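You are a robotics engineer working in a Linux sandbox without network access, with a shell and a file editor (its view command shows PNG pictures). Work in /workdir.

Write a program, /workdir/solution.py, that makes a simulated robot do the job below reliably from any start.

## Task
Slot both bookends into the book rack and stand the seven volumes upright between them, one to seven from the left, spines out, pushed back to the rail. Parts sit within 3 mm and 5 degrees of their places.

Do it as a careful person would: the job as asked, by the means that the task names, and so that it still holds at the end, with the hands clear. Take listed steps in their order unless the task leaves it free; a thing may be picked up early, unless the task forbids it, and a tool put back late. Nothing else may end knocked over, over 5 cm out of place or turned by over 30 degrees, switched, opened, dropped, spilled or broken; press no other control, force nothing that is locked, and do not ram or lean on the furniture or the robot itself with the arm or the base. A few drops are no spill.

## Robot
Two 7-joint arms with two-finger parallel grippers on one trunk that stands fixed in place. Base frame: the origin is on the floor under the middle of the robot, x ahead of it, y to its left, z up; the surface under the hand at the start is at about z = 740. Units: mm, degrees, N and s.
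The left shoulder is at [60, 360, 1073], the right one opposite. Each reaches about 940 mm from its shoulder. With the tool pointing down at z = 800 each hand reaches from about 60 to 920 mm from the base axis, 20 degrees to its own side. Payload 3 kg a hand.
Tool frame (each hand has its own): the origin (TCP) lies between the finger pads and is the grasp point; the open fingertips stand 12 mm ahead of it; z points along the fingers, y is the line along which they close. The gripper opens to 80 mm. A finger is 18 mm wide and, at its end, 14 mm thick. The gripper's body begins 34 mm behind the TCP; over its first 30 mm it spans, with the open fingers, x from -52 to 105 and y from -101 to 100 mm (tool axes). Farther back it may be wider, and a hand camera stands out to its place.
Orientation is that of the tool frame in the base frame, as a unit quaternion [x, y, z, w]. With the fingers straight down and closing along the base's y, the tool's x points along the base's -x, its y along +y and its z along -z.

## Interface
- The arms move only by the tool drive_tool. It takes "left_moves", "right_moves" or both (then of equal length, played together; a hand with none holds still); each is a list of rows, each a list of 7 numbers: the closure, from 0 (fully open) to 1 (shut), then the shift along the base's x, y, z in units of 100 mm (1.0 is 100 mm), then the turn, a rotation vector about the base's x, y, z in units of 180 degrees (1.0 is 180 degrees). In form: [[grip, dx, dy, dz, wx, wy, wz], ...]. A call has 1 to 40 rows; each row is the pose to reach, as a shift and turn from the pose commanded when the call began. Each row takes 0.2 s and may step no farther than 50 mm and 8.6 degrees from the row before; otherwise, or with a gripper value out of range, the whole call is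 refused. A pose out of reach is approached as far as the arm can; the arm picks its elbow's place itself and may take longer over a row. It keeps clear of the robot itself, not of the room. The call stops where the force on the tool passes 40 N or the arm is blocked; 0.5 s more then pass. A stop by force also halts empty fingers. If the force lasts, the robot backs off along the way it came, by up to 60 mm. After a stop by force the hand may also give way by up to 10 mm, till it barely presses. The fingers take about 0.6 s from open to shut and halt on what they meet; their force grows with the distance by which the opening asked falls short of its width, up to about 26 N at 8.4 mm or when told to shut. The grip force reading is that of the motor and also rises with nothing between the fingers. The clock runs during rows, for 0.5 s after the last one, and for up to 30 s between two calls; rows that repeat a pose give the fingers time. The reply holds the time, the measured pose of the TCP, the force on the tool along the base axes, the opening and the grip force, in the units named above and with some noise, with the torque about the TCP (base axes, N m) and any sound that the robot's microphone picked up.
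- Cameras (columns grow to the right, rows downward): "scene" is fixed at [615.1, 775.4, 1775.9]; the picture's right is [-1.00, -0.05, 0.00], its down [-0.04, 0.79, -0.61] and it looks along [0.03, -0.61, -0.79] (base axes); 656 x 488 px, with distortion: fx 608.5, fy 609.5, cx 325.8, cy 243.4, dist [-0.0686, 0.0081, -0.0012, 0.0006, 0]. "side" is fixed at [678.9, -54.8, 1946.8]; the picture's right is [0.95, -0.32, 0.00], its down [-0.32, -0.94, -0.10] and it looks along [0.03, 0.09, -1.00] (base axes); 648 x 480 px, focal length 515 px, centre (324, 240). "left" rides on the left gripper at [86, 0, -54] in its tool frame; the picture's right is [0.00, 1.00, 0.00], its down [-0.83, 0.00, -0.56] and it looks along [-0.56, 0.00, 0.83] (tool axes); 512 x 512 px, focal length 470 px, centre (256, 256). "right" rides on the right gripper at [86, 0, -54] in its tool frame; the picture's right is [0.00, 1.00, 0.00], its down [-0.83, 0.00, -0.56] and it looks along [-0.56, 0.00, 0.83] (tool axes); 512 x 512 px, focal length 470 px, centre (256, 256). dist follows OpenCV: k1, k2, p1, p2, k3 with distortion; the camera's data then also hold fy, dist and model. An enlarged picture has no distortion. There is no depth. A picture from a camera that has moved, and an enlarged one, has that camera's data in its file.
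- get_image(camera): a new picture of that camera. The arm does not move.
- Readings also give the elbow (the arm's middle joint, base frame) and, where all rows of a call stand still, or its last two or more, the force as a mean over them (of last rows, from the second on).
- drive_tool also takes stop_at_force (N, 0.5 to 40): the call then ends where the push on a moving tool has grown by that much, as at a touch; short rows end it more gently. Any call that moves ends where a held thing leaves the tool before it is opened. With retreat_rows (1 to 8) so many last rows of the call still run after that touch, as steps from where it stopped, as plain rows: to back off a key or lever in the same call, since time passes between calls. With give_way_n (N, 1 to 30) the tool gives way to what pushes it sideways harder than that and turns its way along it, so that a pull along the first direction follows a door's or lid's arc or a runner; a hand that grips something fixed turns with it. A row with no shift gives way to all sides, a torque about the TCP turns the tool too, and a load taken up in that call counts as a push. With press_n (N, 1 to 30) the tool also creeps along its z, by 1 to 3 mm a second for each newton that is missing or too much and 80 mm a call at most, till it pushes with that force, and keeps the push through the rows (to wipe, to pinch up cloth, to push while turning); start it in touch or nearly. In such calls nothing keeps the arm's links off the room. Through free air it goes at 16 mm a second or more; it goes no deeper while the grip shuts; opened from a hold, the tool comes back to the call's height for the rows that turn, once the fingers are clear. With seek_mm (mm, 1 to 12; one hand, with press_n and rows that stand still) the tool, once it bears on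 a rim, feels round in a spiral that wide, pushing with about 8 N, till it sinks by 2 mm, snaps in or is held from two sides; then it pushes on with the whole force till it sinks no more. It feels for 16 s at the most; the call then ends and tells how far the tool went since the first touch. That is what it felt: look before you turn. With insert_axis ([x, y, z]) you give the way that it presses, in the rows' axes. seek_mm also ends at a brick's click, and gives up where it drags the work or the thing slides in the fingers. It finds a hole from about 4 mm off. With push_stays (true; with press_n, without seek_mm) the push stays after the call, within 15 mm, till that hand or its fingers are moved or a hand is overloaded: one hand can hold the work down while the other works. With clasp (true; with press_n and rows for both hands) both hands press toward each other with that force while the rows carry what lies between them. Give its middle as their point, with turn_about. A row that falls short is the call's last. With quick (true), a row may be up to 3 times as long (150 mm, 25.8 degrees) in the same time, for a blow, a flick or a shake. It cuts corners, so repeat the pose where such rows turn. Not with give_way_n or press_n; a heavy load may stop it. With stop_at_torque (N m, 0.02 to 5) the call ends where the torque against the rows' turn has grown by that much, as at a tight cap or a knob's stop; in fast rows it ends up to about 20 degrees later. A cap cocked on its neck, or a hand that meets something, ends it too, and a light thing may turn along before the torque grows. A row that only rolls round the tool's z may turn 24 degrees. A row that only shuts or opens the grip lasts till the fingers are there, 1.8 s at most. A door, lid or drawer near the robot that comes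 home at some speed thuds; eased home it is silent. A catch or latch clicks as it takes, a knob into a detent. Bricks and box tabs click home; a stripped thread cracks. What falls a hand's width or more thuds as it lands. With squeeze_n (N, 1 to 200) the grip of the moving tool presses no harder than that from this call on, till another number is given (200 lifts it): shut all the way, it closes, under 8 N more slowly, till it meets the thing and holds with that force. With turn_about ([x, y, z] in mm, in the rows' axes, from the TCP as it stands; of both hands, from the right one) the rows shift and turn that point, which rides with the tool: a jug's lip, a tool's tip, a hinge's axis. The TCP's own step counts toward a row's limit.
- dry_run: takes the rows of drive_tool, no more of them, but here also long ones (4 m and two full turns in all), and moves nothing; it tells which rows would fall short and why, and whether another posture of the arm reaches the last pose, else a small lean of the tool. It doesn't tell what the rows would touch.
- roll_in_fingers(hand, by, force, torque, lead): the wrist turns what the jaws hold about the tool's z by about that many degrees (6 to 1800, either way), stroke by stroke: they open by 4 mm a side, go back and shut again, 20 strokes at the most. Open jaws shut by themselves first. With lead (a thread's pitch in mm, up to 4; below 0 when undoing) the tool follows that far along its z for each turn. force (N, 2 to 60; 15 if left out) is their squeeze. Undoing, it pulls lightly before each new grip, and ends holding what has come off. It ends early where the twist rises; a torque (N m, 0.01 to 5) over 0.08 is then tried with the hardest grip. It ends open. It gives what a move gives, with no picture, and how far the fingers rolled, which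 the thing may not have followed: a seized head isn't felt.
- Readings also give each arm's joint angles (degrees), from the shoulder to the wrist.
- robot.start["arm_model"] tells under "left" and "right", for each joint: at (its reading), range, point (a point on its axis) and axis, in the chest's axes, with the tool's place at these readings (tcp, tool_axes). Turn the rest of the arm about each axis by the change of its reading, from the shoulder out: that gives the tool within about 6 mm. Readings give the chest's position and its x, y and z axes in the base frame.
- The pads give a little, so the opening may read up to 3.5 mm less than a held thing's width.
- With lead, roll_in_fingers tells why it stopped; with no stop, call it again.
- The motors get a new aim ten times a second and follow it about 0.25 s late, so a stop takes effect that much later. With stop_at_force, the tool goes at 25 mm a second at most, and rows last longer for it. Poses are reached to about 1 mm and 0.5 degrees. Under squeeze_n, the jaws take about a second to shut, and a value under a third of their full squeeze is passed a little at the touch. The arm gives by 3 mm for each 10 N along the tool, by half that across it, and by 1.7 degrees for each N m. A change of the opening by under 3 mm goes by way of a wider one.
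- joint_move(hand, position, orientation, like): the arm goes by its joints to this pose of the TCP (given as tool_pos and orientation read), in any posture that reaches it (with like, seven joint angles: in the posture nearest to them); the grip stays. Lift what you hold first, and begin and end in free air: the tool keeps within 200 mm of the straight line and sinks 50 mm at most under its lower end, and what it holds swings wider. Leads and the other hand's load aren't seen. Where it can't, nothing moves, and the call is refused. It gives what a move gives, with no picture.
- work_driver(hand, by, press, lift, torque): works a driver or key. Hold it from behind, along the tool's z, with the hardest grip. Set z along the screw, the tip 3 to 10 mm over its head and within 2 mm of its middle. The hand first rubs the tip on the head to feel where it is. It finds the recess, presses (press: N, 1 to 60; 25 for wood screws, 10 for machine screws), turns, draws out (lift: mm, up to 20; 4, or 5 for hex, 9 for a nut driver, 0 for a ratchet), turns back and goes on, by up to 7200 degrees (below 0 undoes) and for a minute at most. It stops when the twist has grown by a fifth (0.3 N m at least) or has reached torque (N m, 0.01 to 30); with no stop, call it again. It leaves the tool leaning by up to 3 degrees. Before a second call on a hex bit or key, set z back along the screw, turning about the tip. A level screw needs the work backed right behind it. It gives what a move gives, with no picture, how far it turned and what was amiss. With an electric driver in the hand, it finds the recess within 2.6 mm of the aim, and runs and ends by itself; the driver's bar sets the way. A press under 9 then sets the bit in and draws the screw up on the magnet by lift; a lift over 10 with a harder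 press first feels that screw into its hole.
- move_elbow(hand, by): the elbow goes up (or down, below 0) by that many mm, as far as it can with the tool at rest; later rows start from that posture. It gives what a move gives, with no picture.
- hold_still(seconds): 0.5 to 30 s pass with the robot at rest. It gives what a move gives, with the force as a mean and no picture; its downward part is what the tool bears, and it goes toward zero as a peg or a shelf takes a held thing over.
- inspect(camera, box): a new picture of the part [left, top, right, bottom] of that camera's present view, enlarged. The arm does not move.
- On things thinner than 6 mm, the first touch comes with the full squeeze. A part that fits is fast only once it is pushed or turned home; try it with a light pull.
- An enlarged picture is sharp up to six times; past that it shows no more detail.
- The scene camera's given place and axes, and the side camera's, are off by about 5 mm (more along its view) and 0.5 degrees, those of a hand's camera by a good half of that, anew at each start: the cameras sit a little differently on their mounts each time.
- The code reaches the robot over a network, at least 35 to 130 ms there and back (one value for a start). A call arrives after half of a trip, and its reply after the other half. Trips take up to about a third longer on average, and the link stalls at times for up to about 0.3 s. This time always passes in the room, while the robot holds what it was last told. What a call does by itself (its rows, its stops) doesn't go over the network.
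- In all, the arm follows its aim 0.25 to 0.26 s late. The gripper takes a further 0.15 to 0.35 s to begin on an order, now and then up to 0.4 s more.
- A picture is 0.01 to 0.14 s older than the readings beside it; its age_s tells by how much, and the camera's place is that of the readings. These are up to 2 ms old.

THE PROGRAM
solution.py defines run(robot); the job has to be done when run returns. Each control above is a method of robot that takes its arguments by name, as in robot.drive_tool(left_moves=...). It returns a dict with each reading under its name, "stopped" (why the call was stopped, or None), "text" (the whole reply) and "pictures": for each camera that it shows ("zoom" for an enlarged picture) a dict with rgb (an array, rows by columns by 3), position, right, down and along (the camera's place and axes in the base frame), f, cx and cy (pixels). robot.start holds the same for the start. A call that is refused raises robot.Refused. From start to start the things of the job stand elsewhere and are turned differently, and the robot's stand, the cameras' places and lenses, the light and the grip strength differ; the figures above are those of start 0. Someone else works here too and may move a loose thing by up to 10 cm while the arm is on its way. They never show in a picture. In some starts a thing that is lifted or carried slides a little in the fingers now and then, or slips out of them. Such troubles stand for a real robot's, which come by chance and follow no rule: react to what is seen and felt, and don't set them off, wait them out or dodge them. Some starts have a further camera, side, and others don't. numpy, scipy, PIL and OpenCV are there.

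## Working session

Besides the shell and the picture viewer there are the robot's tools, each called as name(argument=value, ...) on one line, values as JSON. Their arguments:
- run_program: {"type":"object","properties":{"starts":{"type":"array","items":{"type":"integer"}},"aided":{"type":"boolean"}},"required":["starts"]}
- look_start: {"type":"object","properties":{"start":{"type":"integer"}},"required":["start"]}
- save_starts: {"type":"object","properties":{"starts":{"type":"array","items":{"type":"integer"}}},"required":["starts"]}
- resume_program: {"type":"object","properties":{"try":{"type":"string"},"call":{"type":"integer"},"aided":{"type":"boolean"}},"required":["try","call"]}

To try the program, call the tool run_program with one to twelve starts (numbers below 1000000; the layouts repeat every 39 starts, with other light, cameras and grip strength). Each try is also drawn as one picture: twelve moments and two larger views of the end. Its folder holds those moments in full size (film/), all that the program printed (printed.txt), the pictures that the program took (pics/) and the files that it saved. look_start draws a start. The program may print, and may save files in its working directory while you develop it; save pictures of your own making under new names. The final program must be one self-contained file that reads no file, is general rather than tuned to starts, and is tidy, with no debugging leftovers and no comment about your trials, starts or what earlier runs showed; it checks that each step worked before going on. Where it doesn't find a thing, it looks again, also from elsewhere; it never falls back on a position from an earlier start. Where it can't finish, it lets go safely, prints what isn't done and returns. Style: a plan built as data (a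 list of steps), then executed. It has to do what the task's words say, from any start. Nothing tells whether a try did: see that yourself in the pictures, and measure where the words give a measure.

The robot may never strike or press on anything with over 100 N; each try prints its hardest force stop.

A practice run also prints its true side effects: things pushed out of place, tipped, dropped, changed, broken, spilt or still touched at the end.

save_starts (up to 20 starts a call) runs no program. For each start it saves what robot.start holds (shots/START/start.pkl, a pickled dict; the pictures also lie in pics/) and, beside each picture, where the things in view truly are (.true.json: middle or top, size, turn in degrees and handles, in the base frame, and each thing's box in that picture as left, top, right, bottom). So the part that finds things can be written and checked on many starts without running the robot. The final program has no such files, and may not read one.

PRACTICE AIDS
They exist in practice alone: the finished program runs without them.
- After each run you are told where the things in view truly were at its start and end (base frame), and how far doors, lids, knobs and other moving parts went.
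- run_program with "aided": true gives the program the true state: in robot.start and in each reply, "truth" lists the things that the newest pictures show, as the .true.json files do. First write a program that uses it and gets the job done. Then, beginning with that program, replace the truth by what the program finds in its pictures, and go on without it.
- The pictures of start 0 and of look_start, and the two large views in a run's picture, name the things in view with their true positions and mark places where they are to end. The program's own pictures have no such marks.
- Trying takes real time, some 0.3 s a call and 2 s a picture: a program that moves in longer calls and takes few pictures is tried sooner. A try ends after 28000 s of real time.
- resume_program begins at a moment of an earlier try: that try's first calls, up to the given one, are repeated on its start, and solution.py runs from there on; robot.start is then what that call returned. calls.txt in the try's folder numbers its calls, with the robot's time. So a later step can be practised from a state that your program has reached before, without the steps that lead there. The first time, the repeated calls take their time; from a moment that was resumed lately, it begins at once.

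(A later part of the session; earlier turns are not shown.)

run_program(starts=[329,368,263,264,265,266,267,268,269,270,271,272])

```text
start 329: the program ran to its end; ended at 1262 s after 580 calls; force stops 0; side effects: none; picture: runs/036_start329/film.png
truly, at the start (base frame, mm): book rack middle [435.0, -12.0, 774.0], turned -3.0 degrees; slot-in bookend middle [562.0, 308.0, 830.0], turned -120.0 degrees; teal volume middle [537.0, 264.0, 800.0], turned -120.0 degrees; orange volume middle [513.0, 221.0, 800.0], turned -120.0 degrees; purple volume middle [489.0, 178.0, 800.0], turned -120.0 degrees; yellow volume middle [348.0, -206.0, 800.0], turned -98.0 degrees; blue volume middle [342.0, -255.0, 800.0], turned -98.0 degrees; red volume middle [335.0, -303.0, 800.0], turned -98.0 degrees; green volume middle [329.0, -352.0, 800.0], turned -98.0 degrees; slot-in bookend middle [322.0, -402.0, 830.0], turned -98.0 degrees; small book holder middle [525.0, 242.0, 755.0], turned -120.0 degrees; book card middle [660.0, -295.0, 740.0]; book card middle [550.0, -305.0, 740.0]; highlighter middle [730.0, -410.0, 749.0], turned -70.0 degrees; ink pad middle [580.0, -450.0, 748.0], turned -90.0 degrees; eraser middle [790.0, -350.0, 746.0], turned -60.0 degrees
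truly, at the end (base frame, mm): book rack middle [441.0, -21.0, 774.0], turned -85.0 degrees; slot-in bookend middle [433.0, 62.0, 830.0], turned -85.0 degrees; teal volume middle [444.0, -42.0, 843.0], turned -84.0 degrees; orange volume middle [437.0, 28.0, 843.0], turned -85.0 degrees; purple volume middle [448.0, -87.0, 843.0], turned -85.0 degrees; yellow volume middle [439.0, 4.0, 843.0], turned -84.0 degrees; blue volume middle [446.0, -63.0, 843.0], turned -85.0 degrees; red volume middle [435.0, 49.0, 843.0], turned -85.0 degrees; green volume middle [442.0, -19.0, 843.0], turned -84.0 degrees; slot-in bookend middle [448.0, -104.0, 830.0], turned -85.0 degrees; long book holder middle [335.0, -303.0, 755.0], turned -98.0 degrees; rubber stamp middle [550.0, -550.0, 779.0], turned -82.0 degrees; ink pad middle [580.0, -450.0, 748.0], turned -90.0 degrees; book card middle [550.0, -305.0, 740.0]; small book holder middle [525.0, 242.0, 755.0], turned -119.0 degrees; pen middle [560.0, -660.0, 745.0], turned -20.0 degrees
truly, parts that move: open book front half turns from 0 (shut) to 190 (open) degrees: 200.8 at the start, 200.8 to 200.8 on the way, 200.8 at the end; essay book cover turns from 0 (shut) to 175 (open) degrees: -0 at the start, -0 to -0 on the way, -0 at the end; teal textbook cover turns from 0 (shut) to 175 (open) degrees: -0 at the start, -0 to -0 on the way, -0 at the end; bookkeeping textbook cover turns from 0 (shut) to 175 (open) degrees: -0 at the start, -0 to -0 on the way, -0 at the end; workbook cover turns from 0 (shut) to 175 (open) degrees: -0 at the start, -0 to -0 on the way, -0 at the end; psychology book cover turns from 0 (shut) to 175 (open) degrees: -0 at the start, -0 to -0 on the way, -0 at the end; open book back binding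 turns from -3 (shut) to 46 (open) degrees: 40.6 at the start, 40.6 to 40.6 on the way, 40.6 at the end; open book front binding turns from -3 (shut) to 46 (open) degrees: 40.6 at the start, 40.6 to 40.6 on the way, 40.6 at the end
Done.

start 368: the program ran to its end; ended at 1128 s after 510 calls; force stops 0; side effects: none; picture: runs/036_start368/film.png
truly, at the start (base frame, mm): book rack middle [435.0, -12.0, 774.0], turned -3.0 degrees; slot-in bookend middle [562.0, 308.0, 830.0], turned -120.0 degrees; teal volume middle [537.0, 264.0, 800.0], turned -120.0 degrees; orange volume middle [513.0, 221.0, 800.0], turned -120.0 degrees; purple volume middle [489.0, 178.0, 800.0], turned -120.0 degrees; yellow volume middle [348.0, -206.0, 800.0], turned -98.0 degrees; blue volume middle [342.0, -255.0, 800.0], turned -98.0 degrees; red volume middle [335.0, -303.0, 800.0], turned -98.0 degrees; green volume middle [329.0, -352.0, 800.0], turned -98.0 degrees; slot-in bookend middle [322.0, -402.0, 830.0], turned -98.0 degrees; small book holder middle [525.0, 242.0, 755.0], turned -120.0 degrees; book card middle [550.0, -305.0, 740.0]; long book holder middle [335.0, -303.0, 755.0], turned -98.0 degrees; open book front half middle [868.0, 149.0, 850.0], turned to 200.8 degrees (shut 0.0, open 190.0); teal textbook cover middle [884.0, 238.0, 833.0], turned to -0.0 degrees (shut 0.0, open 175.0); book card middle [660.0, -295.0, 740.0]
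truly, at the end (base frame, mm): book rack middle [441.0, -21.0, 774.0], turned -85.0 degrees; slot-in bookend middle [433.0, 61.0, 830.0], turned -85.0 degrees; teal volume middle [444.0, -44.0, 843.0], turned -85.0 degrees; orange volume middle [438.0, 27.0, 843.0], turned -85.0 degrees; purple volume middle [448.0, -88.0, 843.0], turned -85.0 degrees; yellow volume middle [440.0, 4.0, 843.0], turned -85.0 degrees; blue volume middle [446.0, -65.0, 843.0], turned -85.0 degrees; red volume middle [436.0, 47.0, 843.0], turned -85.0 degrees; green volume middle [442.0, -20.0, 843.0], turned -85.0 degrees; slot-in bookend middle [449.0, -105.0, 830.0], turned -85.0 degrees; long book holder middle [335.0, -303.0, 755.0], turned -98.0 degrees; rubber stamp middle [550.0, -550.0, 779.0], turned -82.0 degrees; ink pad middle [580.0, -450.0, 748.0], turned -90.0 degrees; book card middle [550.0, -305.0, 740.0]; small book holder middle [525.0, 242.0, 755.0], turned -120.0 degrees; pen middle [560.0, -660.0, 745.0], turned -20.0 degrees
truly, parts that move: open book front half turns from 0 (shut) to 190 (open) degrees: 200.8 at the start, 200.8 to 200.8 on the way, 200.8 at the end; teal textbook cover turns from 0 (shut) to 175 (open) degrees: -0 at the start, -0 to -0 on the way, -0 at the end; bookkeeping textbook cover turns from 0 (shut) to 175 (open) degrees: -0 at the start, -0 to -0 on the way, -0 at the end; workbook cover turns from 0 (shut) to 175 (open) degrees: -0 at the start, -0 to -0 on the way, -0 at the end; essay book cover turns from 0 (shut) to 175 (open) degrees: -0 at the start, -0 to -0 on the way, -0 at the end; open book back binding turns from -3 (shut) to 46 (open) degrees: 40.6 at the start, 40.6 to 40.6 on the way, 40.6 at the end; psychology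 book cover turns from 0 (shut) to 175 (open) degrees: -0 at the start, -0 to -0 on the way, -0 at the end; open book front binding turns from -3 (shut) to 46 (open) degrees: 40.6 at the start, 40.6 to 40.6 on the way, 40.6 at the end
Done.

start 263: the program ran to its end; ended at 1205 s after 591 calls; force stops 0; side effects: none; picture: runs/036_start263/film.png
truly, at the start (base frame, mm): book rack middle [820.0, -20.0, 774.0], turned 117.0 degrees; slot-in bookend middle [817.0, 336.0, 830.0], turned -92.0 degrees; teal volume middle [815.0, 285.0, 800.0], turned -92.0 degrees; orange volume middle [814.0, 236.0, 800.0], turned -92.0 degrees; purple volume middle [813.0, 187.0, 800.0], turned -92.0 degrees; yellow volume middle [692.0, -225.0, 800.0], turned -95.0 degrees; blue volume middle [687.0, -274.0, 800.0], turned -95.0 degrees; red volume middle [682.0, -323.0, 800.0], turned -95.0 degrees; green volume middle [678.0, -372.0, 800.0], turned -95.0 degrees; slot-in bookend middle [673.0, -423.0, 830.0], turned -95.0 degrees; long book holder middle [682.0, -323.0, 755.0], turned -95.0 degrees; small book holder middle [815.0, 260.0, 755.0], turned -92.0 degrees; book card middle [850.0, -305.0, 740.0]
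truly, at the end (base frame, mm): book rack middle [700.0, -26.0, 774.0], turned -90.0 degrees; slot-in bookend middle [700.0, 57.0, 830.0], turned -90.0 degrees; teal volume middle [701.0, -48.0, 843.0], turned -90.0 degrees; orange volume middle [701.0, 23.0, 843.0], turned -90.0 degrees; purple volume middle [702.0, -93.0, 843.0], turned -90.0 degrees; yellow volume middle [701.0, -2.0, 843.0], turned -90.0 degrees; blue volume middle [702.0, -69.0, 843.0], turned -90.0 degrees; red volume middle [701.0, 44.0, 843.0], turned -90.0 degrees; green volume middle [701.0, -25.0, 843.0], turned -90.0 degrees; slot-in bookend middle [700.0, -108.0, 830.0], turned -90.0 degrees
truly, parts that move: open book front half turns from 0 (shut) to 190 (open) degrees: 200.8 at the start, 200.8 to 200.8 on the way, 200.8 at the end; workbook cover turns from 0 (shut) to 175 (open) degrees: -0 at the start, -0 to -0 on the way, -0 at the end; open book front binding turns from -3 (shut) to 46 (open) degrees: 40.6 at the start, 40.6 to 40.6 on the way, 40.6 at the end; open book back binding turns from -3 (shut) to 46 (open) degrees: 40.6 at the start, 40.6 to 40.6 on the way, 40.6 at the end; essay book cover turns from 0 (shut) to 175 (open) degrees: -0 at the start, -0 to -0 on the way, -0 at the end; teal textbook cover turns from 0 (shut) to 175 (open) degrees: -0 at the start, -0 to -0 on the way, -0 at the end; psychology book cover turns from 0 (shut) to 175 (open) degrees: -0 at the start, -0 to -0 on the way, -0 at the end; bookkeeping textbook cover turns from 0 (shut) to 175 (open) degrees: -0 at the start, -0 to -0 on the way, -0 at the end
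Done.

start 264: the program ran to its end; ended at 1268 s after 560 calls; force stops 0; side effects: none; picture: runs/036_start264/film.png
truly, at the start (base frame, mm): book rack middle [712.0, -31.0, 774.0], turned -5.0 degrees; slot-in bookend middle [692.0, 258.0, 830.0], turned -111.0 degrees; teal volume middle [674.0, 210.0, 800.0], turned -111.0 degrees; orange volume middle [657.0, 164.0, 800.0], turned -111.0 degrees; purple volume middle [639.0, 118.0, 800.0], turned -111.0 degrees; yellow volume middle [629.0, -220.0, 800.0], turned -86.0 degrees; blue volume middle [632.0, -269.0, 800.0], turned -86.0 degrees; red volume middle [636.0, -318.0, 800.0], turned -86.0 degrees; green volume middle [639.0, -367.0, 800.0], turned -86.0 degrees; slot-in bookend middle [642.0, -418.0, 830.0], turned -86.0 degrees; long book holder middle [636.0, -318.0, 755.0], turned -86.0 degrees; small book holder middle [665.0, 187.0, 755.0], turned -111.0 degrees; book card middle [850.0, -355.0, 740.0]
truly, at the end (base frame, mm): book rack middle [700.0, -58.0, 774.0], turned -95.0 degrees; slot-in bookend middle [708.0, 25.0, 831.0], turned -95.0 degrees; teal volume middle [699.0, -79.0, 843.0], turned -95.0 degrees; orange volume middle [706.0, -10.0, 843.0], turned -95.0 degrees; purple volume middle [695.0, -124.0, 843.0], turned -95.0 degrees; yellow volume middle [704.0, -33.0, 843.0], turned -95.0 degrees; blue volume middle [697.0, -101.0, 843.0], turned -95.0 degrees; red volume middle [708.0, 11.0, 843.0], turned -96.0 degrees; green volume middle [701.0, -57.0, 843.0], turned -95.0 degrees; slot-in bookend middle [692.0, -142.0, 830.0], turned -95.0 degrees; long book holder middle [636.0, -318.0, 755.0], turned -86.0 degrees
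truly, parts that move: open book front half turns from 0 (shut) to 190 (open) degrees: 200.8 at the start, 200.8 to 200.8 on the way, 200.8 at the end; open book front binding turns from -3 (shut) to 46 (open) degrees: 40.6 at the start, 40.6 to 40.6 on the way, 40.6 at the end; workbook cover turns from 0 (shut) to 175 (open) degrees: -0 at the start, -0 to -0 on the way, -0 at the end; bookkeeping textbook cover turns from 0 (shut) to 175 (open) degrees: -0 at the start, -0 to -0 on the way, -0 at the end; open book back binding turns from -3 (shut) to 46 (open) degrees: 40.6 at the start, 40.6 to 40.6 on the way, 40.6 at the end; essay book cover turns from 0 (shut) to 175 (open) degrees: -0 at the start, -0 to -0 on the way, -0 at the end; psychology book cover turns from 0 (shut) to 175 (open) degrees: -0 at the start, -0 to -0 on the way, -0 at the end
stand volume 4: the right hand was stopped: stopped in row 1 (right hand): the held thing left the tool; the commanded pose is now the measured one
Done.

start 265: the program ran to its end; ended at 1257 s after 594 calls; force stops 0; side effects: none; picture: runs/036_start265/film.png
truly, at the start (base frame, mm): book rack middle [659.0, -98.0, 774.0], turned -22.0 degrees; slot-in bookend middle [712.0, 218.0, 830.0], turned -74.0 degrees; teal volume middle [725.0, 169.0, 800.0], turned -74.0 degrees; orange volume middle [738.0, 122.0, 800.0], turned -74.0 degrees; purple volume middle [752.0, 74.0, 800.0], turned -74.0 degrees; yellow volume middle [564.0, -291.0, 800.0], turned -80.0 degrees; blue volume middle [573.0, -339.0, 800.0], turned -80.0 degrees; red volume middle [581.0, -387.0, 800.0], turned -80.0 degrees; green volume middle [589.0, -435.0, 800.0], turned -80.0 degrees; slot-in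 bookend middle [598.0, -486.0, 830.0], turned -80.0 degrees; long book holder middle [581.0, -387.0, 755.0], turned -80.0 degrees; small book holder middle [732.0, 145.0, 755.0], turned -74.0 degrees; book card middle [750.0, -355.0, 740.0]
truly, at the end (base frame, mm): book rack middle [539.0, -109.0, 774.0], turned -56.0 degrees; slot-in bookend middle [491.0, -40.0, 830.0], turned -56.0 degrees; teal volume middle [553.0, -127.0, 843.0], turned -56.0 degrees; orange volume middle [513.0, -69.0, 843.0], turned -56.0 degrees; purple volume middle [578.0, -164.0, 843.0], turned -56.0 degrees; yellow volume middle [526.0, -88.0, 843.0], turned -56.0 degrees; blue volume middle [565.0, -145.0, 843.0], turned -56.0 degrees; red volume middle [501.0, -51.0, 843.0], turned -56.0 degrees; green volume middle [540.0, -108.0, 843.0], turned -56.0 degrees; slot-in bookend middle [587.0, -179.0, 830.0], turned -56.0 degrees; long book holder middle [581.0, -387.0, 755.0], turned -80.0 degrees
truly, parts that move: teal textbook cover turns from 0 (shut) to 175 (open) degrees: -0 at the start, -0 to -0 on the way, -0 at the end; open book front half turns from 0 (shut) to 190 (open) degrees: 200.8 at the start, 200.8 to 200.8 on the way, 200.8 at the end; workbook cover turns from 0 (shut) to 175 (open) degrees: -0 at the start, -0 to -0 on the way, -0 at the end; essay book cover turns from 0 (shut) to 175 (open) degrees: -0 at the start, -0 to -0 on the way, -0 at the end; psychology book cover turns from 0 (shut) to 175 (open) degrees: -0 at the start, -0 to -0 on the way, -0 at the end; bookkeeping textbook cover turns from 0 (shut) to 175 (open) degrees: -0 at the start, -0 to -0 on the way, -0 at the end; open book front binding turns from -3 (shut) to 46 (open) degrees: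 40.6 at the start, 40.6 to 40.6 on the way, 40.6 at the end; geography book cover turns from 0 (shut) to 175 (open) degrees: -0 at the start, -0 to -0 on the way, -0 at the end
slot the right bookend: the right bookend does not go into its slot
Done.

start 266: the program ran to its end; ended at 1043 s after 476 calls; force stops 0; side effects: none; picture: runs/036_start266/film.png
truly, at the start (base frame, mm): book rack middle [663.0, -57.0, 774.0], turned -90.0 degrees; slot-in bookend middle [651.0, 323.0, 830.0], turned -84.0 degrees; teal volume middle [657.0, 273.0, 800.0], turned -84.0 degrees; orange volume middle [662.0, 224.0, 800.0], turned -84.0 degrees; purple volume middle [668.0, 175.0, 800.0], turned -84.0 degrees; yellow volume middle [590.0, -240.0, 800.0], turned -95.0 degrees; blue volume middle [586.0, -289.0, 800.0], turned -95.0 degrees; red volume middle [582.0, -338.0, 800.0], turned -95.0 degrees; green volume middle [578.0, -387.0, 800.0], turned -95.0 degrees; slot-in bookend middle [574.0, -438.0, 830.0], turned -95.0 degrees; small book holder middle [659.0, 248.0, 755.0], turned -84.0 degrees; long book holder middle [582.0, -338.0, 755.0], turned -95.0 degrees; book card middle [750.0, -305.0, 740.0]
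truly, at the end (base frame, mm): book rack middle [663.0, -57.0, 774.0], turned -90.0 degrees; slot-in bookend middle [663.0, 25.0, 830.0], turned -90.0 degrees; teal volume middle [663.0, -80.0, 843.0], turned -90.0 degrees; orange volume middle [664.0, -9.0, 843.0], turned -90.0 degrees; purple volume middle [663.0, -123.0, 843.0], turned -90.0 degrees; yellow volume middle [664.0, -32.0, 843.0], turned -90.0 degrees; blue volume middle [663.0, -101.0, 843.0], turned -90.0 degrees; red volume middle [664.0, 13.0, 843.0], turned -90.0 degrees; green volume middle [664.0, -57.0, 843.0], turned -90.0 degrees; slot-in bookend middle [662.0, -140.0, 830.0], turned -90.0 degrees; long book holder middle [582.0, -338.0, 755.0], turned -95.0 degrees
truly, parts that move: open book front binding turns from -3 (shut) to 46 (open) degrees: 40.6 at the start, 40.6 to 40.6 on the way, 40.6 at the end; psychology book cover turns from 0 (shut) to 175 (open) degrees: -0 at the start, -0 to -0 on the way, -0 at the end; bookkeeping textbook cover turns from 0 (shut) to 175 (open) degrees: -0 at the start, -0 to -0 on the way, -0 at the end; open book front half turns from 0 (shut) to 190 (open) degrees: 200.8 at the start, 200.8 to 200.8 on the way, 200.8 at the end; essay book cover turns from 0 (shut) to 175 (open) degrees: -0 at the start, -0 to -0 on the way, -0 at the end; workbook cover turns from 0 (shut) to 175 (open) degrees: -0 at the start, -0 to -0 on the way, -0 at the end; teal textbook cover turns from 0 (shut) to 175 (open) degrees: -0 at the start, -0 to -0 on the way, -0 at the end; geography book cover turns from 0 (shut) to 175 (open) degrees: -0 at the start, -0 to -0 on the way, -0 at the end
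Done.

start 267: the program ran to its end; ended at 1449 s after 666 calls; force stops 0; side effects: none; picture: runs/036_start267/film.png
truly, at the start (base frame, mm): book rack middle [704.0, 44.0, 774.0], turned 160.0 degrees; slot-in bookend middle [744.0, 348.0, 830.0], turned -95.0 degrees; teal volume middle [740.0, 297.0, 800.0], turned -95.0 degrees; orange volume middle [735.0, 248.0, 800.0], turned -95.0 degrees; purple volume middle [730.0, 200.0, 800.0], turned -95.0 degrees; yellow volume middle [705.0, -102.0, 800.0], turned -90.0 degrees; blue volume middle [706.0, -151.0, 800.0], turned -90.0 degrees; red volume middle [706.0, -200.0, 800.0], turned -90.0 degrees; green volume middle [706.0, -249.0, 800.0], turned -90.0 degrees; slot-in bookend middle [707.0, -300.0, 830.0], turned -90.0 degrees; long book holder middle [706.0, -200.0, 755.0], turned -90.0 degrees; small book holder middle [737.0, 273.0, 755.0], turned -95.0 degrees
truly, at the end (base frame, mm): book rack middle [610.0, 69.0, 774.0], turned -61.0 degrees; slot-in bookend middle [569.0, 141.0, 830.0], turned -61.0 degrees; teal volume middle [621.0, 50.0, 843.0], turned -61.0 degrees; orange volume middle [587.0, 111.0, 843.0], turned -61.0 degrees; purple volume middle [643.0, 12.0, 843.0], turned -61.0 degrees; yellow volume middle [598.0, 91.0, 843.0], turned -61.0 degrees; blue volume middle [631.0, 32.0, 843.0], turned -61.0 degrees; red volume middle [577.0, 130.0, 843.0], turned -61.0 degrees; green volume middle [610.0, 70.0, 843.0], turned -61.0 degrees; slot-in bookend middle [650.0, -5.0, 830.0], turned -61.0 degrees
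truly, parts that move: workbook cover turns from 0 (shut) to 175 (open) degrees: -0 at the start, -0 to -0 on the way, -0 at the end; open book front half turns from 0 (shut) to 190 (open) degrees: 200.8 at the start, 200.8 to 200.8 on the way, 200.8 at the end; teal textbook cover turns from 0 (shut) to 175 (open) degrees: -0 at the start, -0 to -0 on the way, -0 at the end
Done.

start 268: the program ran to its end; ended at 1196 s after 570 calls; force stops 0; side effects: none; picture: runs/036_start268/film.png
truly, at the start (base frame, mm): book rack middle [834.0, 25.0, 774.0], turned -80.0 degrees; slot-in bookend middle [755.0, 370.0, 830.0], turned -91.0 degrees; teal volume middle [755.0, 319.0, 800.0], turned -91.0 degrees; orange volume middle [754.0, 270.0, 800.0], turned -91.0 degrees; purple volume middle [753.0, 221.0, 800.0], turned -91.0 degrees; yellow volume middle [734.0, -192.0, 800.0], turned -93.0 degrees; blue volume middle [731.0, -241.0, 800.0], turned -93.0 degrees; red volume middle [728.0, -290.0, 800.0], turned -93.0 degrees; green volume middle [725.0, -339.0, 800.0], turned -93.0 degrees; slot-in bookend middle [722.0, -390.0, 830.0], turned -93.0 degrees; small book holder middle [754.0, 295.0, 755.0], turned -91.0 degrees; long book holder middle [728.0, -290.0, 755.0], turned -93.0 degrees
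truly, at the end (base frame, mm): book rack middle [722.0, 12.0, 774.0], turned -85.0 degrees; slot-in bookend middle [714.0, 94.0, 830.0], turned -85.0 degrees; teal volume middle [725.0, -9.0, 843.0], turned -85.0 degrees; orange volume middle [718.0, 61.0, 843.0], turned -85.0 degrees; purple volume middle [729.0, -53.0, 843.0], turned -85.0 degrees; yellow volume middle [720.0, 37.0, 843.0], turned -85.0 degrees; blue volume middle [727.0, -31.0, 843.0], turned -85.0 degrees; red volume middle [716.0, 81.0, 843.0], turned -85.0 degrees; green volume middle [723.0, 13.0, 843.0], turned -85.0 degrees; slot-in bookend middle [729.0, -70.0, 830.0], turned -85.0 degrees
truly, parts that move: open book front half turns from 0 (shut) to 190 (open) degrees: 200.8 at the start, 200.8 to 200.8 on the way, 200.8 at the end; workbook cover turns from 0 (shut) to 175 (open) degrees: -0 at the start, -0 to -0 on the way, -0 at the end; open book front binding turns from -3 (shut) to 46 (open) degrees: 40.6 at the start, 40.6 to 40.6 on the way, 40.6 at the end; open book back binding turns from -3 (shut) to 46 (open) degrees: 40.6 at the start, 40.6 to 40.6 on the way, 40.6 at the end; dictionary cover turns from 0 (shut) to 175 (open) degrees: -0 at the start, -0 to -0 on the way, -0 at the end; psychology book cover turns from 0 (shut) to 175 (open) degrees: -0 at the start, -0 to -0 on the way, -0 at the end; bookkeeping textbook cover turns from 0 (shut) to 175 (open) degrees: -0 at the start, -0 to -0 on the way, -0 at the end
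Done.

start 269: the program ran to its end; ended at 1459 s after 696 calls; force stops 0; side effects: none; picture: runs/036_start269/film.png
truly, at the start (base frame, mm): book rack middle [864.0, 21.0, 774.0], turned 71.0 degrees; slot-in bookend middle [710.0, 366.0, 830.0], turned -73.0 degrees; teal volume middle [725.0, 317.0, 800.0], turned -73.0 degrees; orange volume middle [739.0, 270.0, 800.0], turned -73.0 degrees; purple volume middle [753.0, 224.0, 800.0], turned -73.0 degrees; yellow volume middle [634.0, -184.0, 800.0], turned -77.0 degrees; blue volume middle [646.0, -232.0, 800.0], turned -77.0 degrees; red volume middle [657.0, -280.0, 800.0], turned -77.0 degrees; green volume middle [669.0, -327.0, 800.0], turned -77.0 degrees; slot-in bookend middle [680.0, -377.0, 830.0], turned -77.0 degrees; long book holder middle [657.0, -280.0, 755.0], turned -77.0 degrees
truly, at the end (base frame, mm): book rack middle [721.0, 20.0, 774.0], turned -86.0 degrees; slot-in bookend middle [714.0, 103.0, 831.0], turned -86.0 degrees; teal volume middle [724.0, -2.0, 843.0], turned -86.0 degrees; orange volume middle [718.0, 68.0, 843.0], turned -86.0 degrees; purple volume middle [727.0, -47.0, 843.0], turned -85.0 degrees; yellow volume middle [720.0, 45.0, 843.0], turned -85.0 degrees; blue volume middle [725.0, -24.0, 843.0], turned -85.0 degrees; red volume middle [717.0, 89.0, 843.0], turned -86.0 degrees; green volume middle [722.0, 20.0, 843.0], turned -86.0 degrees; slot-in bookend middle [727.0, -62.0, 830.0], turned -86.0 degrees
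truly, parts that move: open book front half turns from 0 (shut) to 190 (open) degrees: 200.8 at the start, 200.8 to 200.8 on the way, 200.8 at the end; open book front binding turns from -3 (shut) to 46 (open) degrees: 40.6 at the start, 40.6 to 40.6 on the way, 40.6 at the end; open book back binding turns from -3 (shut) to 46 (open) degrees: 40.6 at the start, 40.6 to 40.6 on the way, 40.6 at the end; workbook cover turns from 0 (shut) to 175 (open) degrees: -0 at the start, -0 to -0 on the way, -0 at the end; teal textbook cover turns from 0 (shut) to 175 (open) degrees: -0 at the start, -0 to -0 on the way, -0 at the end; essay book cover turns from 0 (shut) to 175 (open) degrees: -0 at the start, -0 to -0 on the way, -0 at the end; bookkeeping textbook cover turns from 0 (shut) to 175 (open) degrees: -0 at the start, -0 to -0 on the way, -0 at the end; psychology book cover turns from 0 (shut) to 175 (open) degrees: -0 at the start, -0 to -0 on the way, -0 at the end
slot the left bookend: the left bookend does not go into its slot
Done.

start 270: the program ran to its end; ended at 1054 s after 458 calls; force stops 0; side effects: none; picture: runs/036_start270/film.png
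truly, at the start (base frame, mm): book rack middle [756.0, -26.0, 774.0], turned -163.0 degrees; slot-in bookend middle [520.0, 265.0, 830.0], turned -88.0 degrees; teal volume middle [522.0, 214.0, 800.0], turned -88.0 degrees; orange volume middle [523.0, 165.0, 800.0], turned -88.0 degrees; purple volume middle [525.0, 116.0, 800.0], turned -88.0 degrees; yellow volume middle [565.0, -232.0, 800.0], turned -88.0 degrees; blue volume middle [567.0, -281.0, 800.0], turned -88.0 degrees; red volume middle [569.0, -330.0, 800.0], turned -88.0 degrees; green volume middle [571.0, -379.0, 800.0], turned -88.0 degrees; slot-in bookend middle [573.0, -430.0, 830.0], turned -88.0 degrees; small book holder middle [522.0, 189.0, 755.0], turned -88.0 degrees; long book holder middle [569.0, -330.0, 755.0], turned -88.0 degrees; book card middle [750.0, -355.0, 740.0]
truly, at the end (base frame, mm): book rack middle [711.0, -29.0, 774.0], turned -100.0 degrees; slot-in bookend middle [725.0, 54.0, 830.0], turned -100.0 degrees; teal volume middle [708.0, -51.0, 843.0], turned -100.0 degrees; orange volume middle [721.0, 18.0, 843.0], turned -100.0 degrees; purple volume middle [700.0, -94.0, 843.0], turned -100.0 degrees; yellow volume middle [717.0, -5.0, 843.0], turned -100.0 degrees; blue volume middle [705.0, -72.0, 843.0], turned -100.0 degrees; red volume middle [724.0, 39.0, 843.0], turned -100.0 degrees; green volume middle [712.0, -29.0, 843.0], turned -100.0 degrees; slot-in bookend middle [697.0, -109.0, 831.0], turned -100.0 degrees; long book holder middle [569.0, -330.0, 755.0], turned -88.0 degrees; small book holder middle [522.0, 189.0, 755.0], turned -88.0 degrees
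truly, parts that move: open book front half turns from 0 (shut) to 190 (open) degrees: 200.8 at the start, 200.8 to 200.8 on the way, 200.8 at the end; workbook cover turns from 0 (shut) to 175 (open) degrees: -0 at the start, -0 to -0 on the way, -0 at the end; open book front binding turns from -3 (shut) to 46 (open) degrees: 40.6 at the start, 40.6 to 40.6 on the way, 40.6 at the end; teal textbook cover turns from 0 (shut) to 175 (open) degrees: -0 at the start, -0 to -0 on the way, -0 at the end; essay book cover turns from 0 (shut) to 175 (open) degrees: -0 at the start, -0 to -0 on the way, -0 at the end; psychology book cover turns from 0 (shut) to 175 (open) degrees: -0 at the start, -0 to -0 on the way, -0 at the end; bookkeeping textbook cover turns from 0 (shut) to 175 (open) degrees: -0 at the start, -0 to -0 on the way, -0 at the end; open book back binding turns from -3 (shut) to 46 (open) degrees: 40.6 at the start, 40.6 to 40.6 on the way, 40.6 at the end
Done.

start 271: the program ran to its end; ended at 1496 s after 669 calls; force stops 0; side effects: none; picture: runs/036_start271/film.png
truly, at the start (base frame, mm): book rack middle [724.0, -51.0, 774.0], turned 87.0 degrees; slot-in bookend middle [735.0, 289.0, 830.0], turned -87.0 degrees; teal volume middle [737.0, 238.0, 800.0], turned -87.0 degrees; orange volume middle [740.0, 189.0, 800.0], turned -87.0 degrees; purple volume middle [742.0, 140.0, 800.0], turned -87.0 degrees; yellow volume middle [704.0, -268.0, 800.0], turned -95.0 degrees; blue volume middle [699.0, -317.0, 800.0], turned -95.0 degrees; red volume middle [695.0, -366.0, 800.0], turned -95.0 degrees; green volume middle [691.0, -414.0, 800.0], turned -95.0 degrees; slot-in bookend middle [686.0, -465.0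, 830.0], turned -95.0 degrees; small book holder middle [738.0, 213.0, 755.0], turned -87.0 degrees; long book holder middle [695.0, -366.0, 755.0], turned -95.0 degrees; book card middle [850.0, -355.0, 740.0]
truly, at the end (base frame, mm): book rack middle [671.0, -45.0, 774.0], turned -80.0 degrees; slot-in bookend middle [656.0, 36.0, 830.0], turned -80.0 degrees; teal volume middle [676.0, -67.0, 843.0], turned -80.0 degrees; orange volume middle [664.0, 3.0, 843.0], turned -80.0 degrees; purple volume middle [742.0, 140.0, 800.0], turned -87.0 degrees; yellow volume middle [668.0, -21.0, 843.0], turned -80.0 degrees; blue volume middle [701.0, -272.0, 779.0], turned 73.0 degrees; red volume middle [660.0, 23.0, 843.0], turned -80.0 degrees; green volume middle [672.0, -45.0, 843.0], turned -80.0 degrees; slot-in bookend middle [685.0, -128.0, 830.0], turned -80.0 degrees
truly, parts that move: bookkeeping textbook cover turns from 0 (shut) to 175 (open) degrees: -0 at the start, -0 to -0 on the way, -0 at the end; workbook cover turns from 0 (shut) to 175 (open) degrees: -0 at the start, -0 to -0 on the way, -0 at the end; open book front half turns from 0 (shut) to 190 (open) degrees: 200.8 at the start, 200.8 to 200.8 on the way, 200.8 at the end; teal textbook cover turns from 0 (shut) to 175 (open) degrees: -0 at the start, -0 to -0 on the way, -0 at the end
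stand volume 6: the right hand was stopped: stopped in row 5 (right hand): the held thing left the tool; the commanded pose is now the measured one
stand volume 6: volumes [6] are not to be seen
stand volume 6: volumes [6] are not to be seen
Not done: stand volume 6, stand volume 7, close up the left end of the row, close up the right end of the row, check the row, take the hands away

start 272: the program ran to its end; ended at 1237 s after 609 calls; force stops 0; side effects: none; picture: runs/036_start272/film.png
truly, at the start (base frame, mm): book rack middle [860.0, -77.0, 774.0], turned -177.0 degrees; slot-in bookend middle [839.0, 259.0, 830.0], turned -105.0 degrees; teal volume middle [826.0, 210.0, 800.0], turned -105.0 degrees; orange volume middle [813.0, 163.0, 800.0], turned -105.0 degrees; purple volume middle [800.0, 116.0, 800.0], turned -105.0 degrees; yellow volume middle [686.0, -289.0, 800.0], turned -74.0 degrees; blue volume middle [700.0, -336.0, 800.0], turned -74.0 degrees; red volume middle [713.0, -383.0, 800.0], turned -74.0 degrees; green volume middle [726.0, -430.0, 800.0], turned -74.0 degrees; slot-in bookend middle [740.0, -479.0, 830.0], turned -74.0 degrees; long book holder middle [713.0, -383.0, 755.0], turned -74.0 degrees; book card middle [900.0, -355.0, 740.0]; ink pad middle [930.0, -500.0, 748.0], turned -90.0 degrees
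truly, at the end (base frame, mm): book rack middle [692.0, -64.0, 774.0], turned -101.0 degrees; slot-in bookend middle [707.0, 18.0, 830.0], turned -101.0 degrees; teal volume middle [689.0, -85.0, 843.0], turned -101.0 degrees; orange volume middle [702.0, -16.0, 843.0], turned -101.0 degrees; purple volume middle [681.0, -128.0, 843.0], turned -101.0 degrees; yellow volume middle [697.0, -38.0, 843.0], turned -100.0 degrees; blue volume middle [685.0, -105.0, 843.0], turned -100.0 degrees; red volume middle [706.0, 5.0, 843.0], turned -101.0 degrees; green volume middle [693.0, -62.0, 843.0], turned -101.0 degrees; slot-in bookend middle [676.0, -145.0, 830.0], turned -101.0 degrees
truly, parts that move: open book front half turns from 0 (shut) to 190 (open) degrees: 200.8 at the start, 200.8 to 200.8 on the way, 200.8 at the end; workbook cover turns from 0 (shut) to 175 (open) degrees: -0 at the start, -0 to -0 on the way, -0 at the end; open book front binding turns from -3 (shut) to 46 (open) degrees: 40.6 at the start, 40.6 to 40.6 on the way, 40.6 at the end; teal textbook cover turns from 0 (shut) to 175 (open) degrees: -0 at the start, -0 to -0 on the way, -0 at the end; essay book cover turns from 0 (shut) to 175 (open) degrees: -0 at the start, -0 to -0 on the way, -0 at the end; bookkeeping textbook cover turns from 0 (shut) to 175 (open) degrees: -0 at the start, -0 to -0 on the way, -0 at the end; psychology book cover turns from 0 (shut) to 175 (open) degrees: -0 at the start, -0 to -0 on the way, -0 at the end
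Done.
```

```bash
cd /workdir && cmp solution.py dev/sol_final2.py && wc -l solution.py && cat dev/ends.py && ls runs | tail -15
```

```text
1538 solution.py
# line: start rackx racky yaw  endA  teal orange purple yellow blue red green  endB   (x y each, in the order of the reply)
import sys,numpy as np
X=[22,-48,66.5,-25,43.5,-69,-1]
for l in sys.stdin:
    v=np.array(l.split(),float)
    if len(v)<22: continue
    P=v[4:].reshape(-1,2)-v[1:3]; a=np.radians(v[3]); M=np.array([[np.cos(a),np.sin(a)],[-np.sin(a),np.cos(a)]]); p=P@M.T
    want=np.array([(82.5*np.sign(p[0,0]),0)]+[(x,1.5) for x in X]+[(82.5*np.sign(p[-1,0]),0)])
    e=np.linalg.norm(p-want,axis=1); print(int(v[0]),'ends',e[[0,-1]].round(1),(p-want)[[0,-1],0].round(1),'volumes max',e[1:-1].max().round(1),'order ok',list(np.argsort(p[1:-1,0]))==[5,1,3,6,0,4,2])
034_start251
034_start290
035_start245
036_start263
036_start264
036_start265
036_start266
036_start267
036_start268
036_start269
036_start270
036_start271
036_start272
036_start329
036_start368
```

View /workdir/runs/036_start271/film.png

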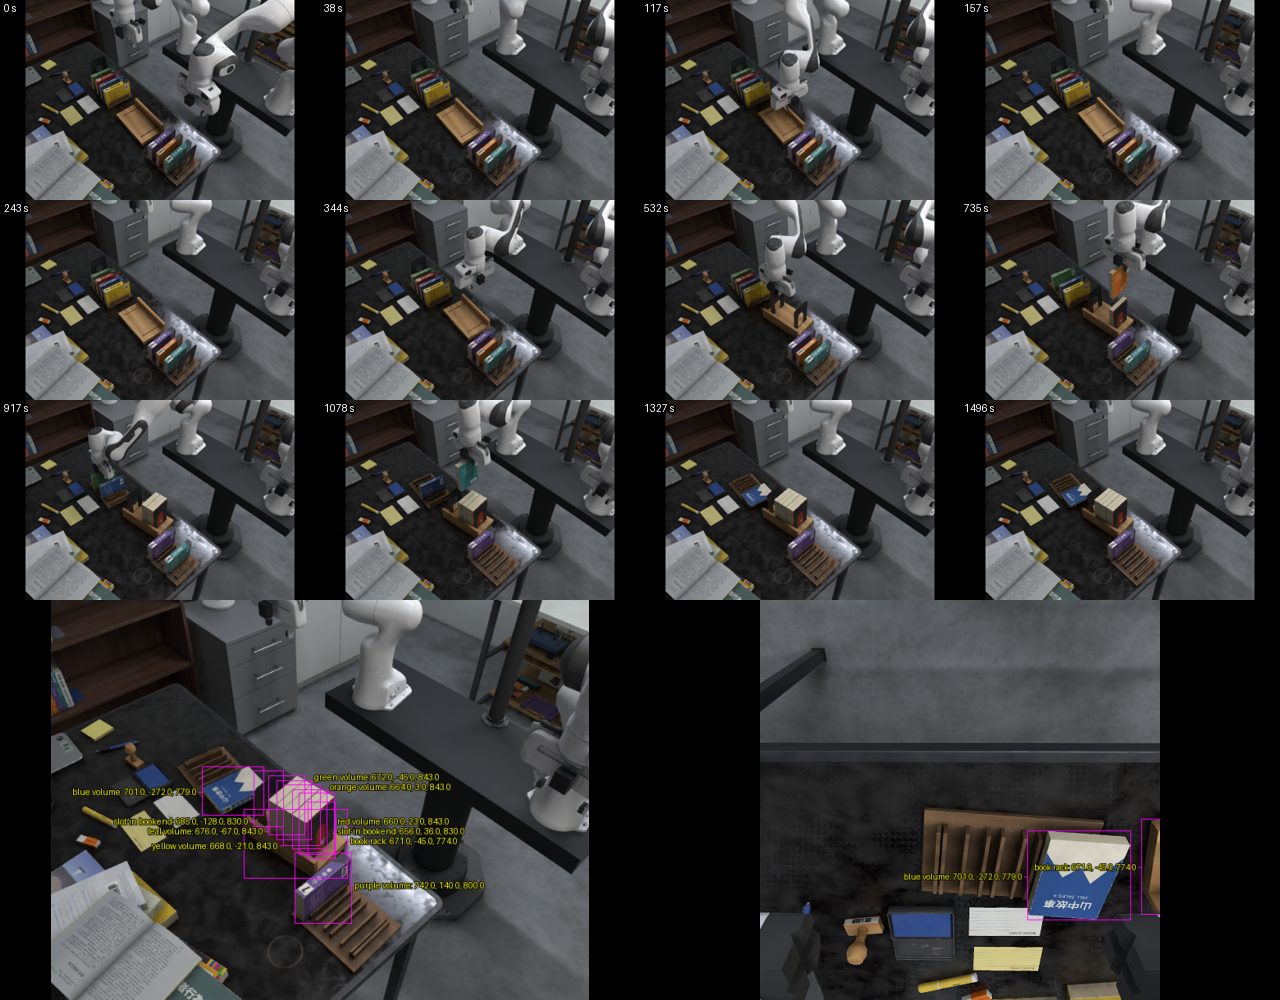

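View /workdir/runs/036_start272/film.png

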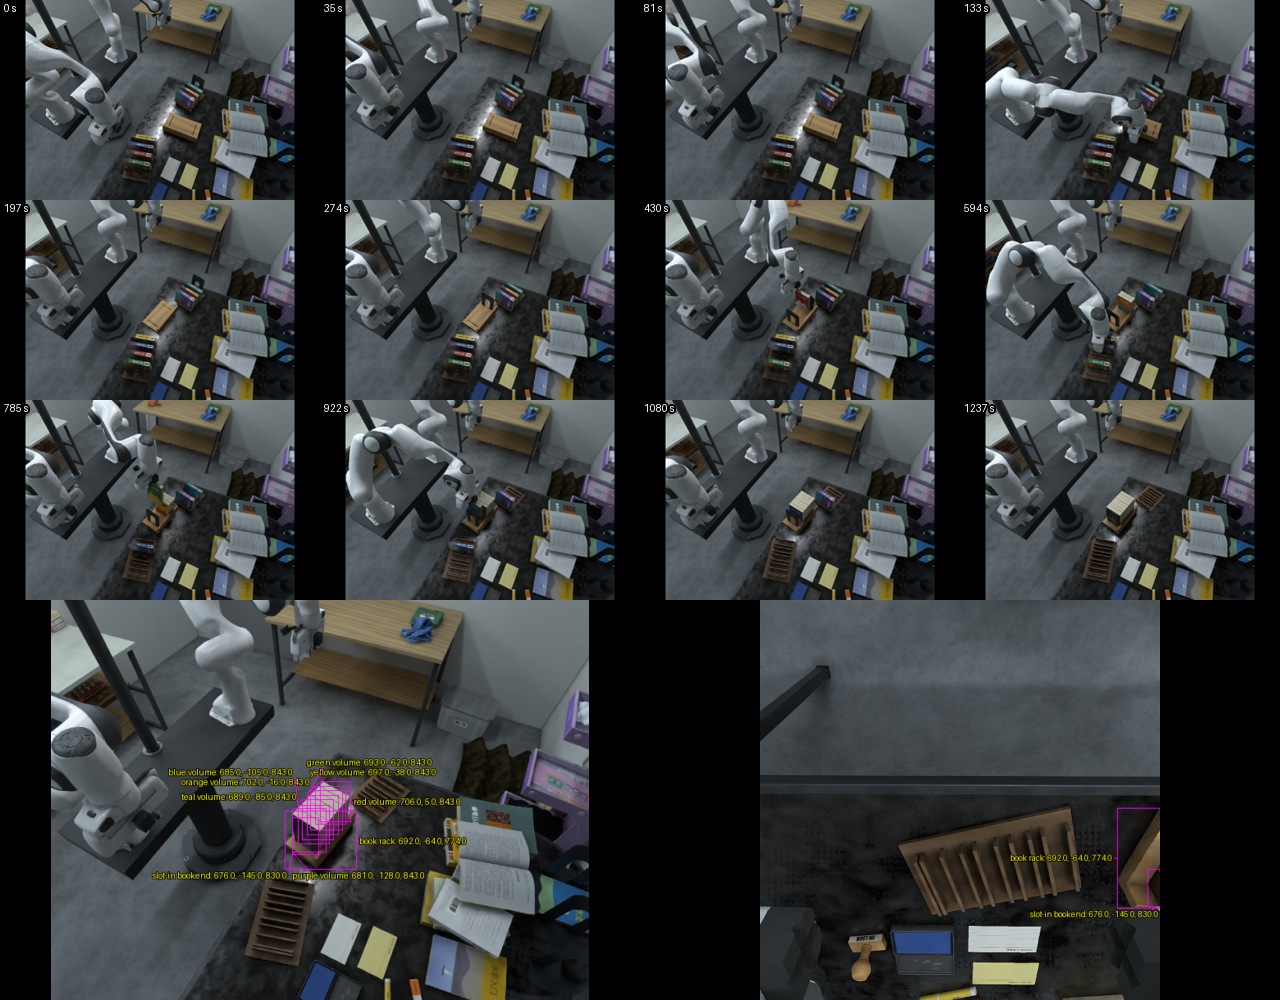

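```bash
cd /workdir && python dev/ends.py <<'E'
329 441 -21 -85 433 62 444 -42 437 28 448 -87 439 4 446 -63 435 49 442 -19 448 -104
368 441 -21 -85 433 61 444 -44 438 27 448 -88 440 4 446 -65 436 47 442 -20 449 -105
263 700 -26 -90 700 57 701 -48 701 23 702 -93 701 -2 702 -69 701 44 701 -25 700 -108
264 700 -58 -95 708 25 699 -79 706 -10 695 -124 704 -33 697 -101 708 11 701 -57 692 -142
265 539 -109 -56 491 -40 553 -127 513 -69 578 -164 526 -88 565 -145 501 -51 540 -108 587 -179
266 663 -57 -90 663 25 663 -80 664 -9 663 -123 664 -32 663 -101 664 13 664 -57 662 -140
267 610 69 -61 569 141 621 50 587 111 643 12 598 91 631 32 577 130 610 70 650 -5
268 722 12 -85 714 94 725 -9 718 61 729 -53 720 37 727 -31 716 81 723 13 729 -70
269 721 20 -86 714 103 724 -2 718 68 727 -47 720 45 725 -24 717 89 722 20 727 -62
270 711 -29 -100 725 54 708 -51 721 18 700 -94 717 -5 705 -72 724 39 712 -29 697 -109
272 692 -64 -101 707 18 689 -85 702 -16 681 -128 697 -38 685 -105 706 5 693 -62 676 -145
E
for s in 329 368 263 264 265 266 267 268 269 270 271 272; do echo "== $s"; cat runs/036_start$s/printed.txt; done; ls runs/036_start272 runs/036_start272/film
```

```text
329 ends [1.1 0.8] [-0.9  0.8] volumes max 1.9 order ok True
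368 ends [0.8 2. ] [0.1 1.9] volumes max 1.3 order ok True
263 ends [0.5 0.5] [-0.5 -0.5] volumes max 1.1 order ok True
264 ends [1.1 2. ] [-0.9  1.9] volumes max 1.2 order ok True
265 ends [2.  2.5] [-1.5  2.4] volumes max 0.9 order ok True
266 ends [0.5 1.1] [0.5 0.5] volumes max 1.8 order ok True
267 ends [1.  1.8] [-0.3  1.6] volumes max 1.4 order ok True
268 ends [0.8 0.3] [ 0.1 -0.2] volumes max 1.7 order ok True
269 ends [1.4 0.4] [-0.8 -0.3] volumes max 1.2 order ok True
270 ends [1.8 1.3] [-1.7 -1.3] volumes max 1.2 order ok True
272 ends [1.3 0.3] [-0.9  0.1] volumes max 2.1 order ok True
== 329
Done.
== 368
Done.
== 263
Done.
== 264
stand volume 4: the right hand was stopped: stopped in row 1 (right hand): the held thing left the tool; the commanded pose is now the measured one
Done.
== 265
slot the right bookend: the right bookend does not go into its slot
Done.
== 266
Done.
== 267
Done.
== 268
Done.
== 269
slot the left bookend: the left bookend does not go into its slot
Done.
== 270
Done.
== 271
stand volume 6: the right hand was stopped: stopped in row 5 (right hand): the held thing left the tool; the commanded pose is now the measured one
stand volume 6: volumes [6] are not to be seen
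stand volume 6: volumes [6] are not to be seen
Not done: stand volume 6, stand volume 7, close up the left end of the row, close up the right end of the row, check the row, take the hands away
== 272
Done.
runs/036_start272:
calls.txt
film
film.png
pics
printed.txt
solution.py

runs/036_start272/film:
00_0s.png
01_35s.png
02_81s.png
03_133s.png
04_197s.png
05_274s.png
06_430s.png
07_594s.png
08_785s.png
09_922s.png
10_1080s.png
11_1237s.png
```

```bash
cd /workdir && grep -n "#" solution.py | head -80; grep -n -i "open(\|pickle\|truth\|np.load\|imwrite\|imread" solution.py
```

```text
45:# ---------------------------------------------------------------- poses
118:# ---------------------------------------------------------------- pictures
249:# ---------------------------------------------------------------- seeing the rack
344:# ---------------------------------------------------------------- seeing volumes and bookends
534:# ---------------------------------------------------------------- where the hands can go
842:# ---------------------------------------------------------------- moving the hands
984:# ---------------------------------------------------------------- the job
1010:        self.rack_trail = []    # every place where the rack has stood
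1011:        self.rail_grips = []    # every tool pose at which the rack has been reached for
1012:        self.sought = set(THICKNESS)    # the volumes whose place is not known, or in doubt
1013:        self.stored = {}        # thing: its pose in its holder, as last seen there
1014:        self.held = {}          # thing: the hand, and the tool's pose in the thing's frame
1015:        self.placed = {}        # thing: its pose in the rack's frame
1016:        self.worker = {}        # thing: the hand that put it there
1017:        self.slots = {}         # bookend: -1 for the left slot, 1 for the right one
1018:        self.spines = {}        # volume: the Pattern of its spine
1019:        self.slid = dict.fromkeys(THICKNESS, 0.0)    # volume: how far it has been slid in its holder
1065:    # ------------------------------------------------------------ finding things
1143:    # ------------------------------------------------------------ making the work reachable
1208:    # ------------------------------------------------------------ taking things and passing them on
1321:    # ------------------------------------------------------------ the bookends
1411:    # ------------------------------------------------------------ the volumes
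```

```bash
cd /workdir && for s in 329 368 263 264 265 266 267 268 269 270 272; do echo $s $(ls runs/036_start$s/pics/*.png | tail -3 | xargs -n1 basename); done
python - <<'E'
import glob
from PIL import Image, ImageDraw
S=[329,368,263,264,265,266,267,268,269,270,272]
W=Image.new('RGB',(4*400,3*400))
for i,s in enumerate(S):
    f=sorted(glob.glob(f'/workdir/runs/036_start{s}/pics/*.png'))[-1]
    im=Image.open(f).convert('RGB').resize((400,400)); ImageDraw.Draw(im).text((5,5),str(s),fill=(255,255,0))
    W.paste(im,(i%4*400,i//4*400))
W.save('/workdir/dev/last_views_036.png')
E
```

```text
329 598_right.png 618_right.png 634_right.png
368 520_right.png 542_right.png 558_right.png
263 595_right.png 621_right.png 641_right.png
264 573_right.png 591_right.png 609_right.png
265 609_right.png 629_right.png 646_right.png
266 489_right.png 512_right.png 529_right.png
267 669_right.png 697_right.png 715_right.png
268 580_right.png 599_right.png 619_right.png
269 707_right.png 728_right.png 748_right.png
270 475_right.png 493_right.png 509_right.png
272 622_right.png 640_right.png 661_right.png
```

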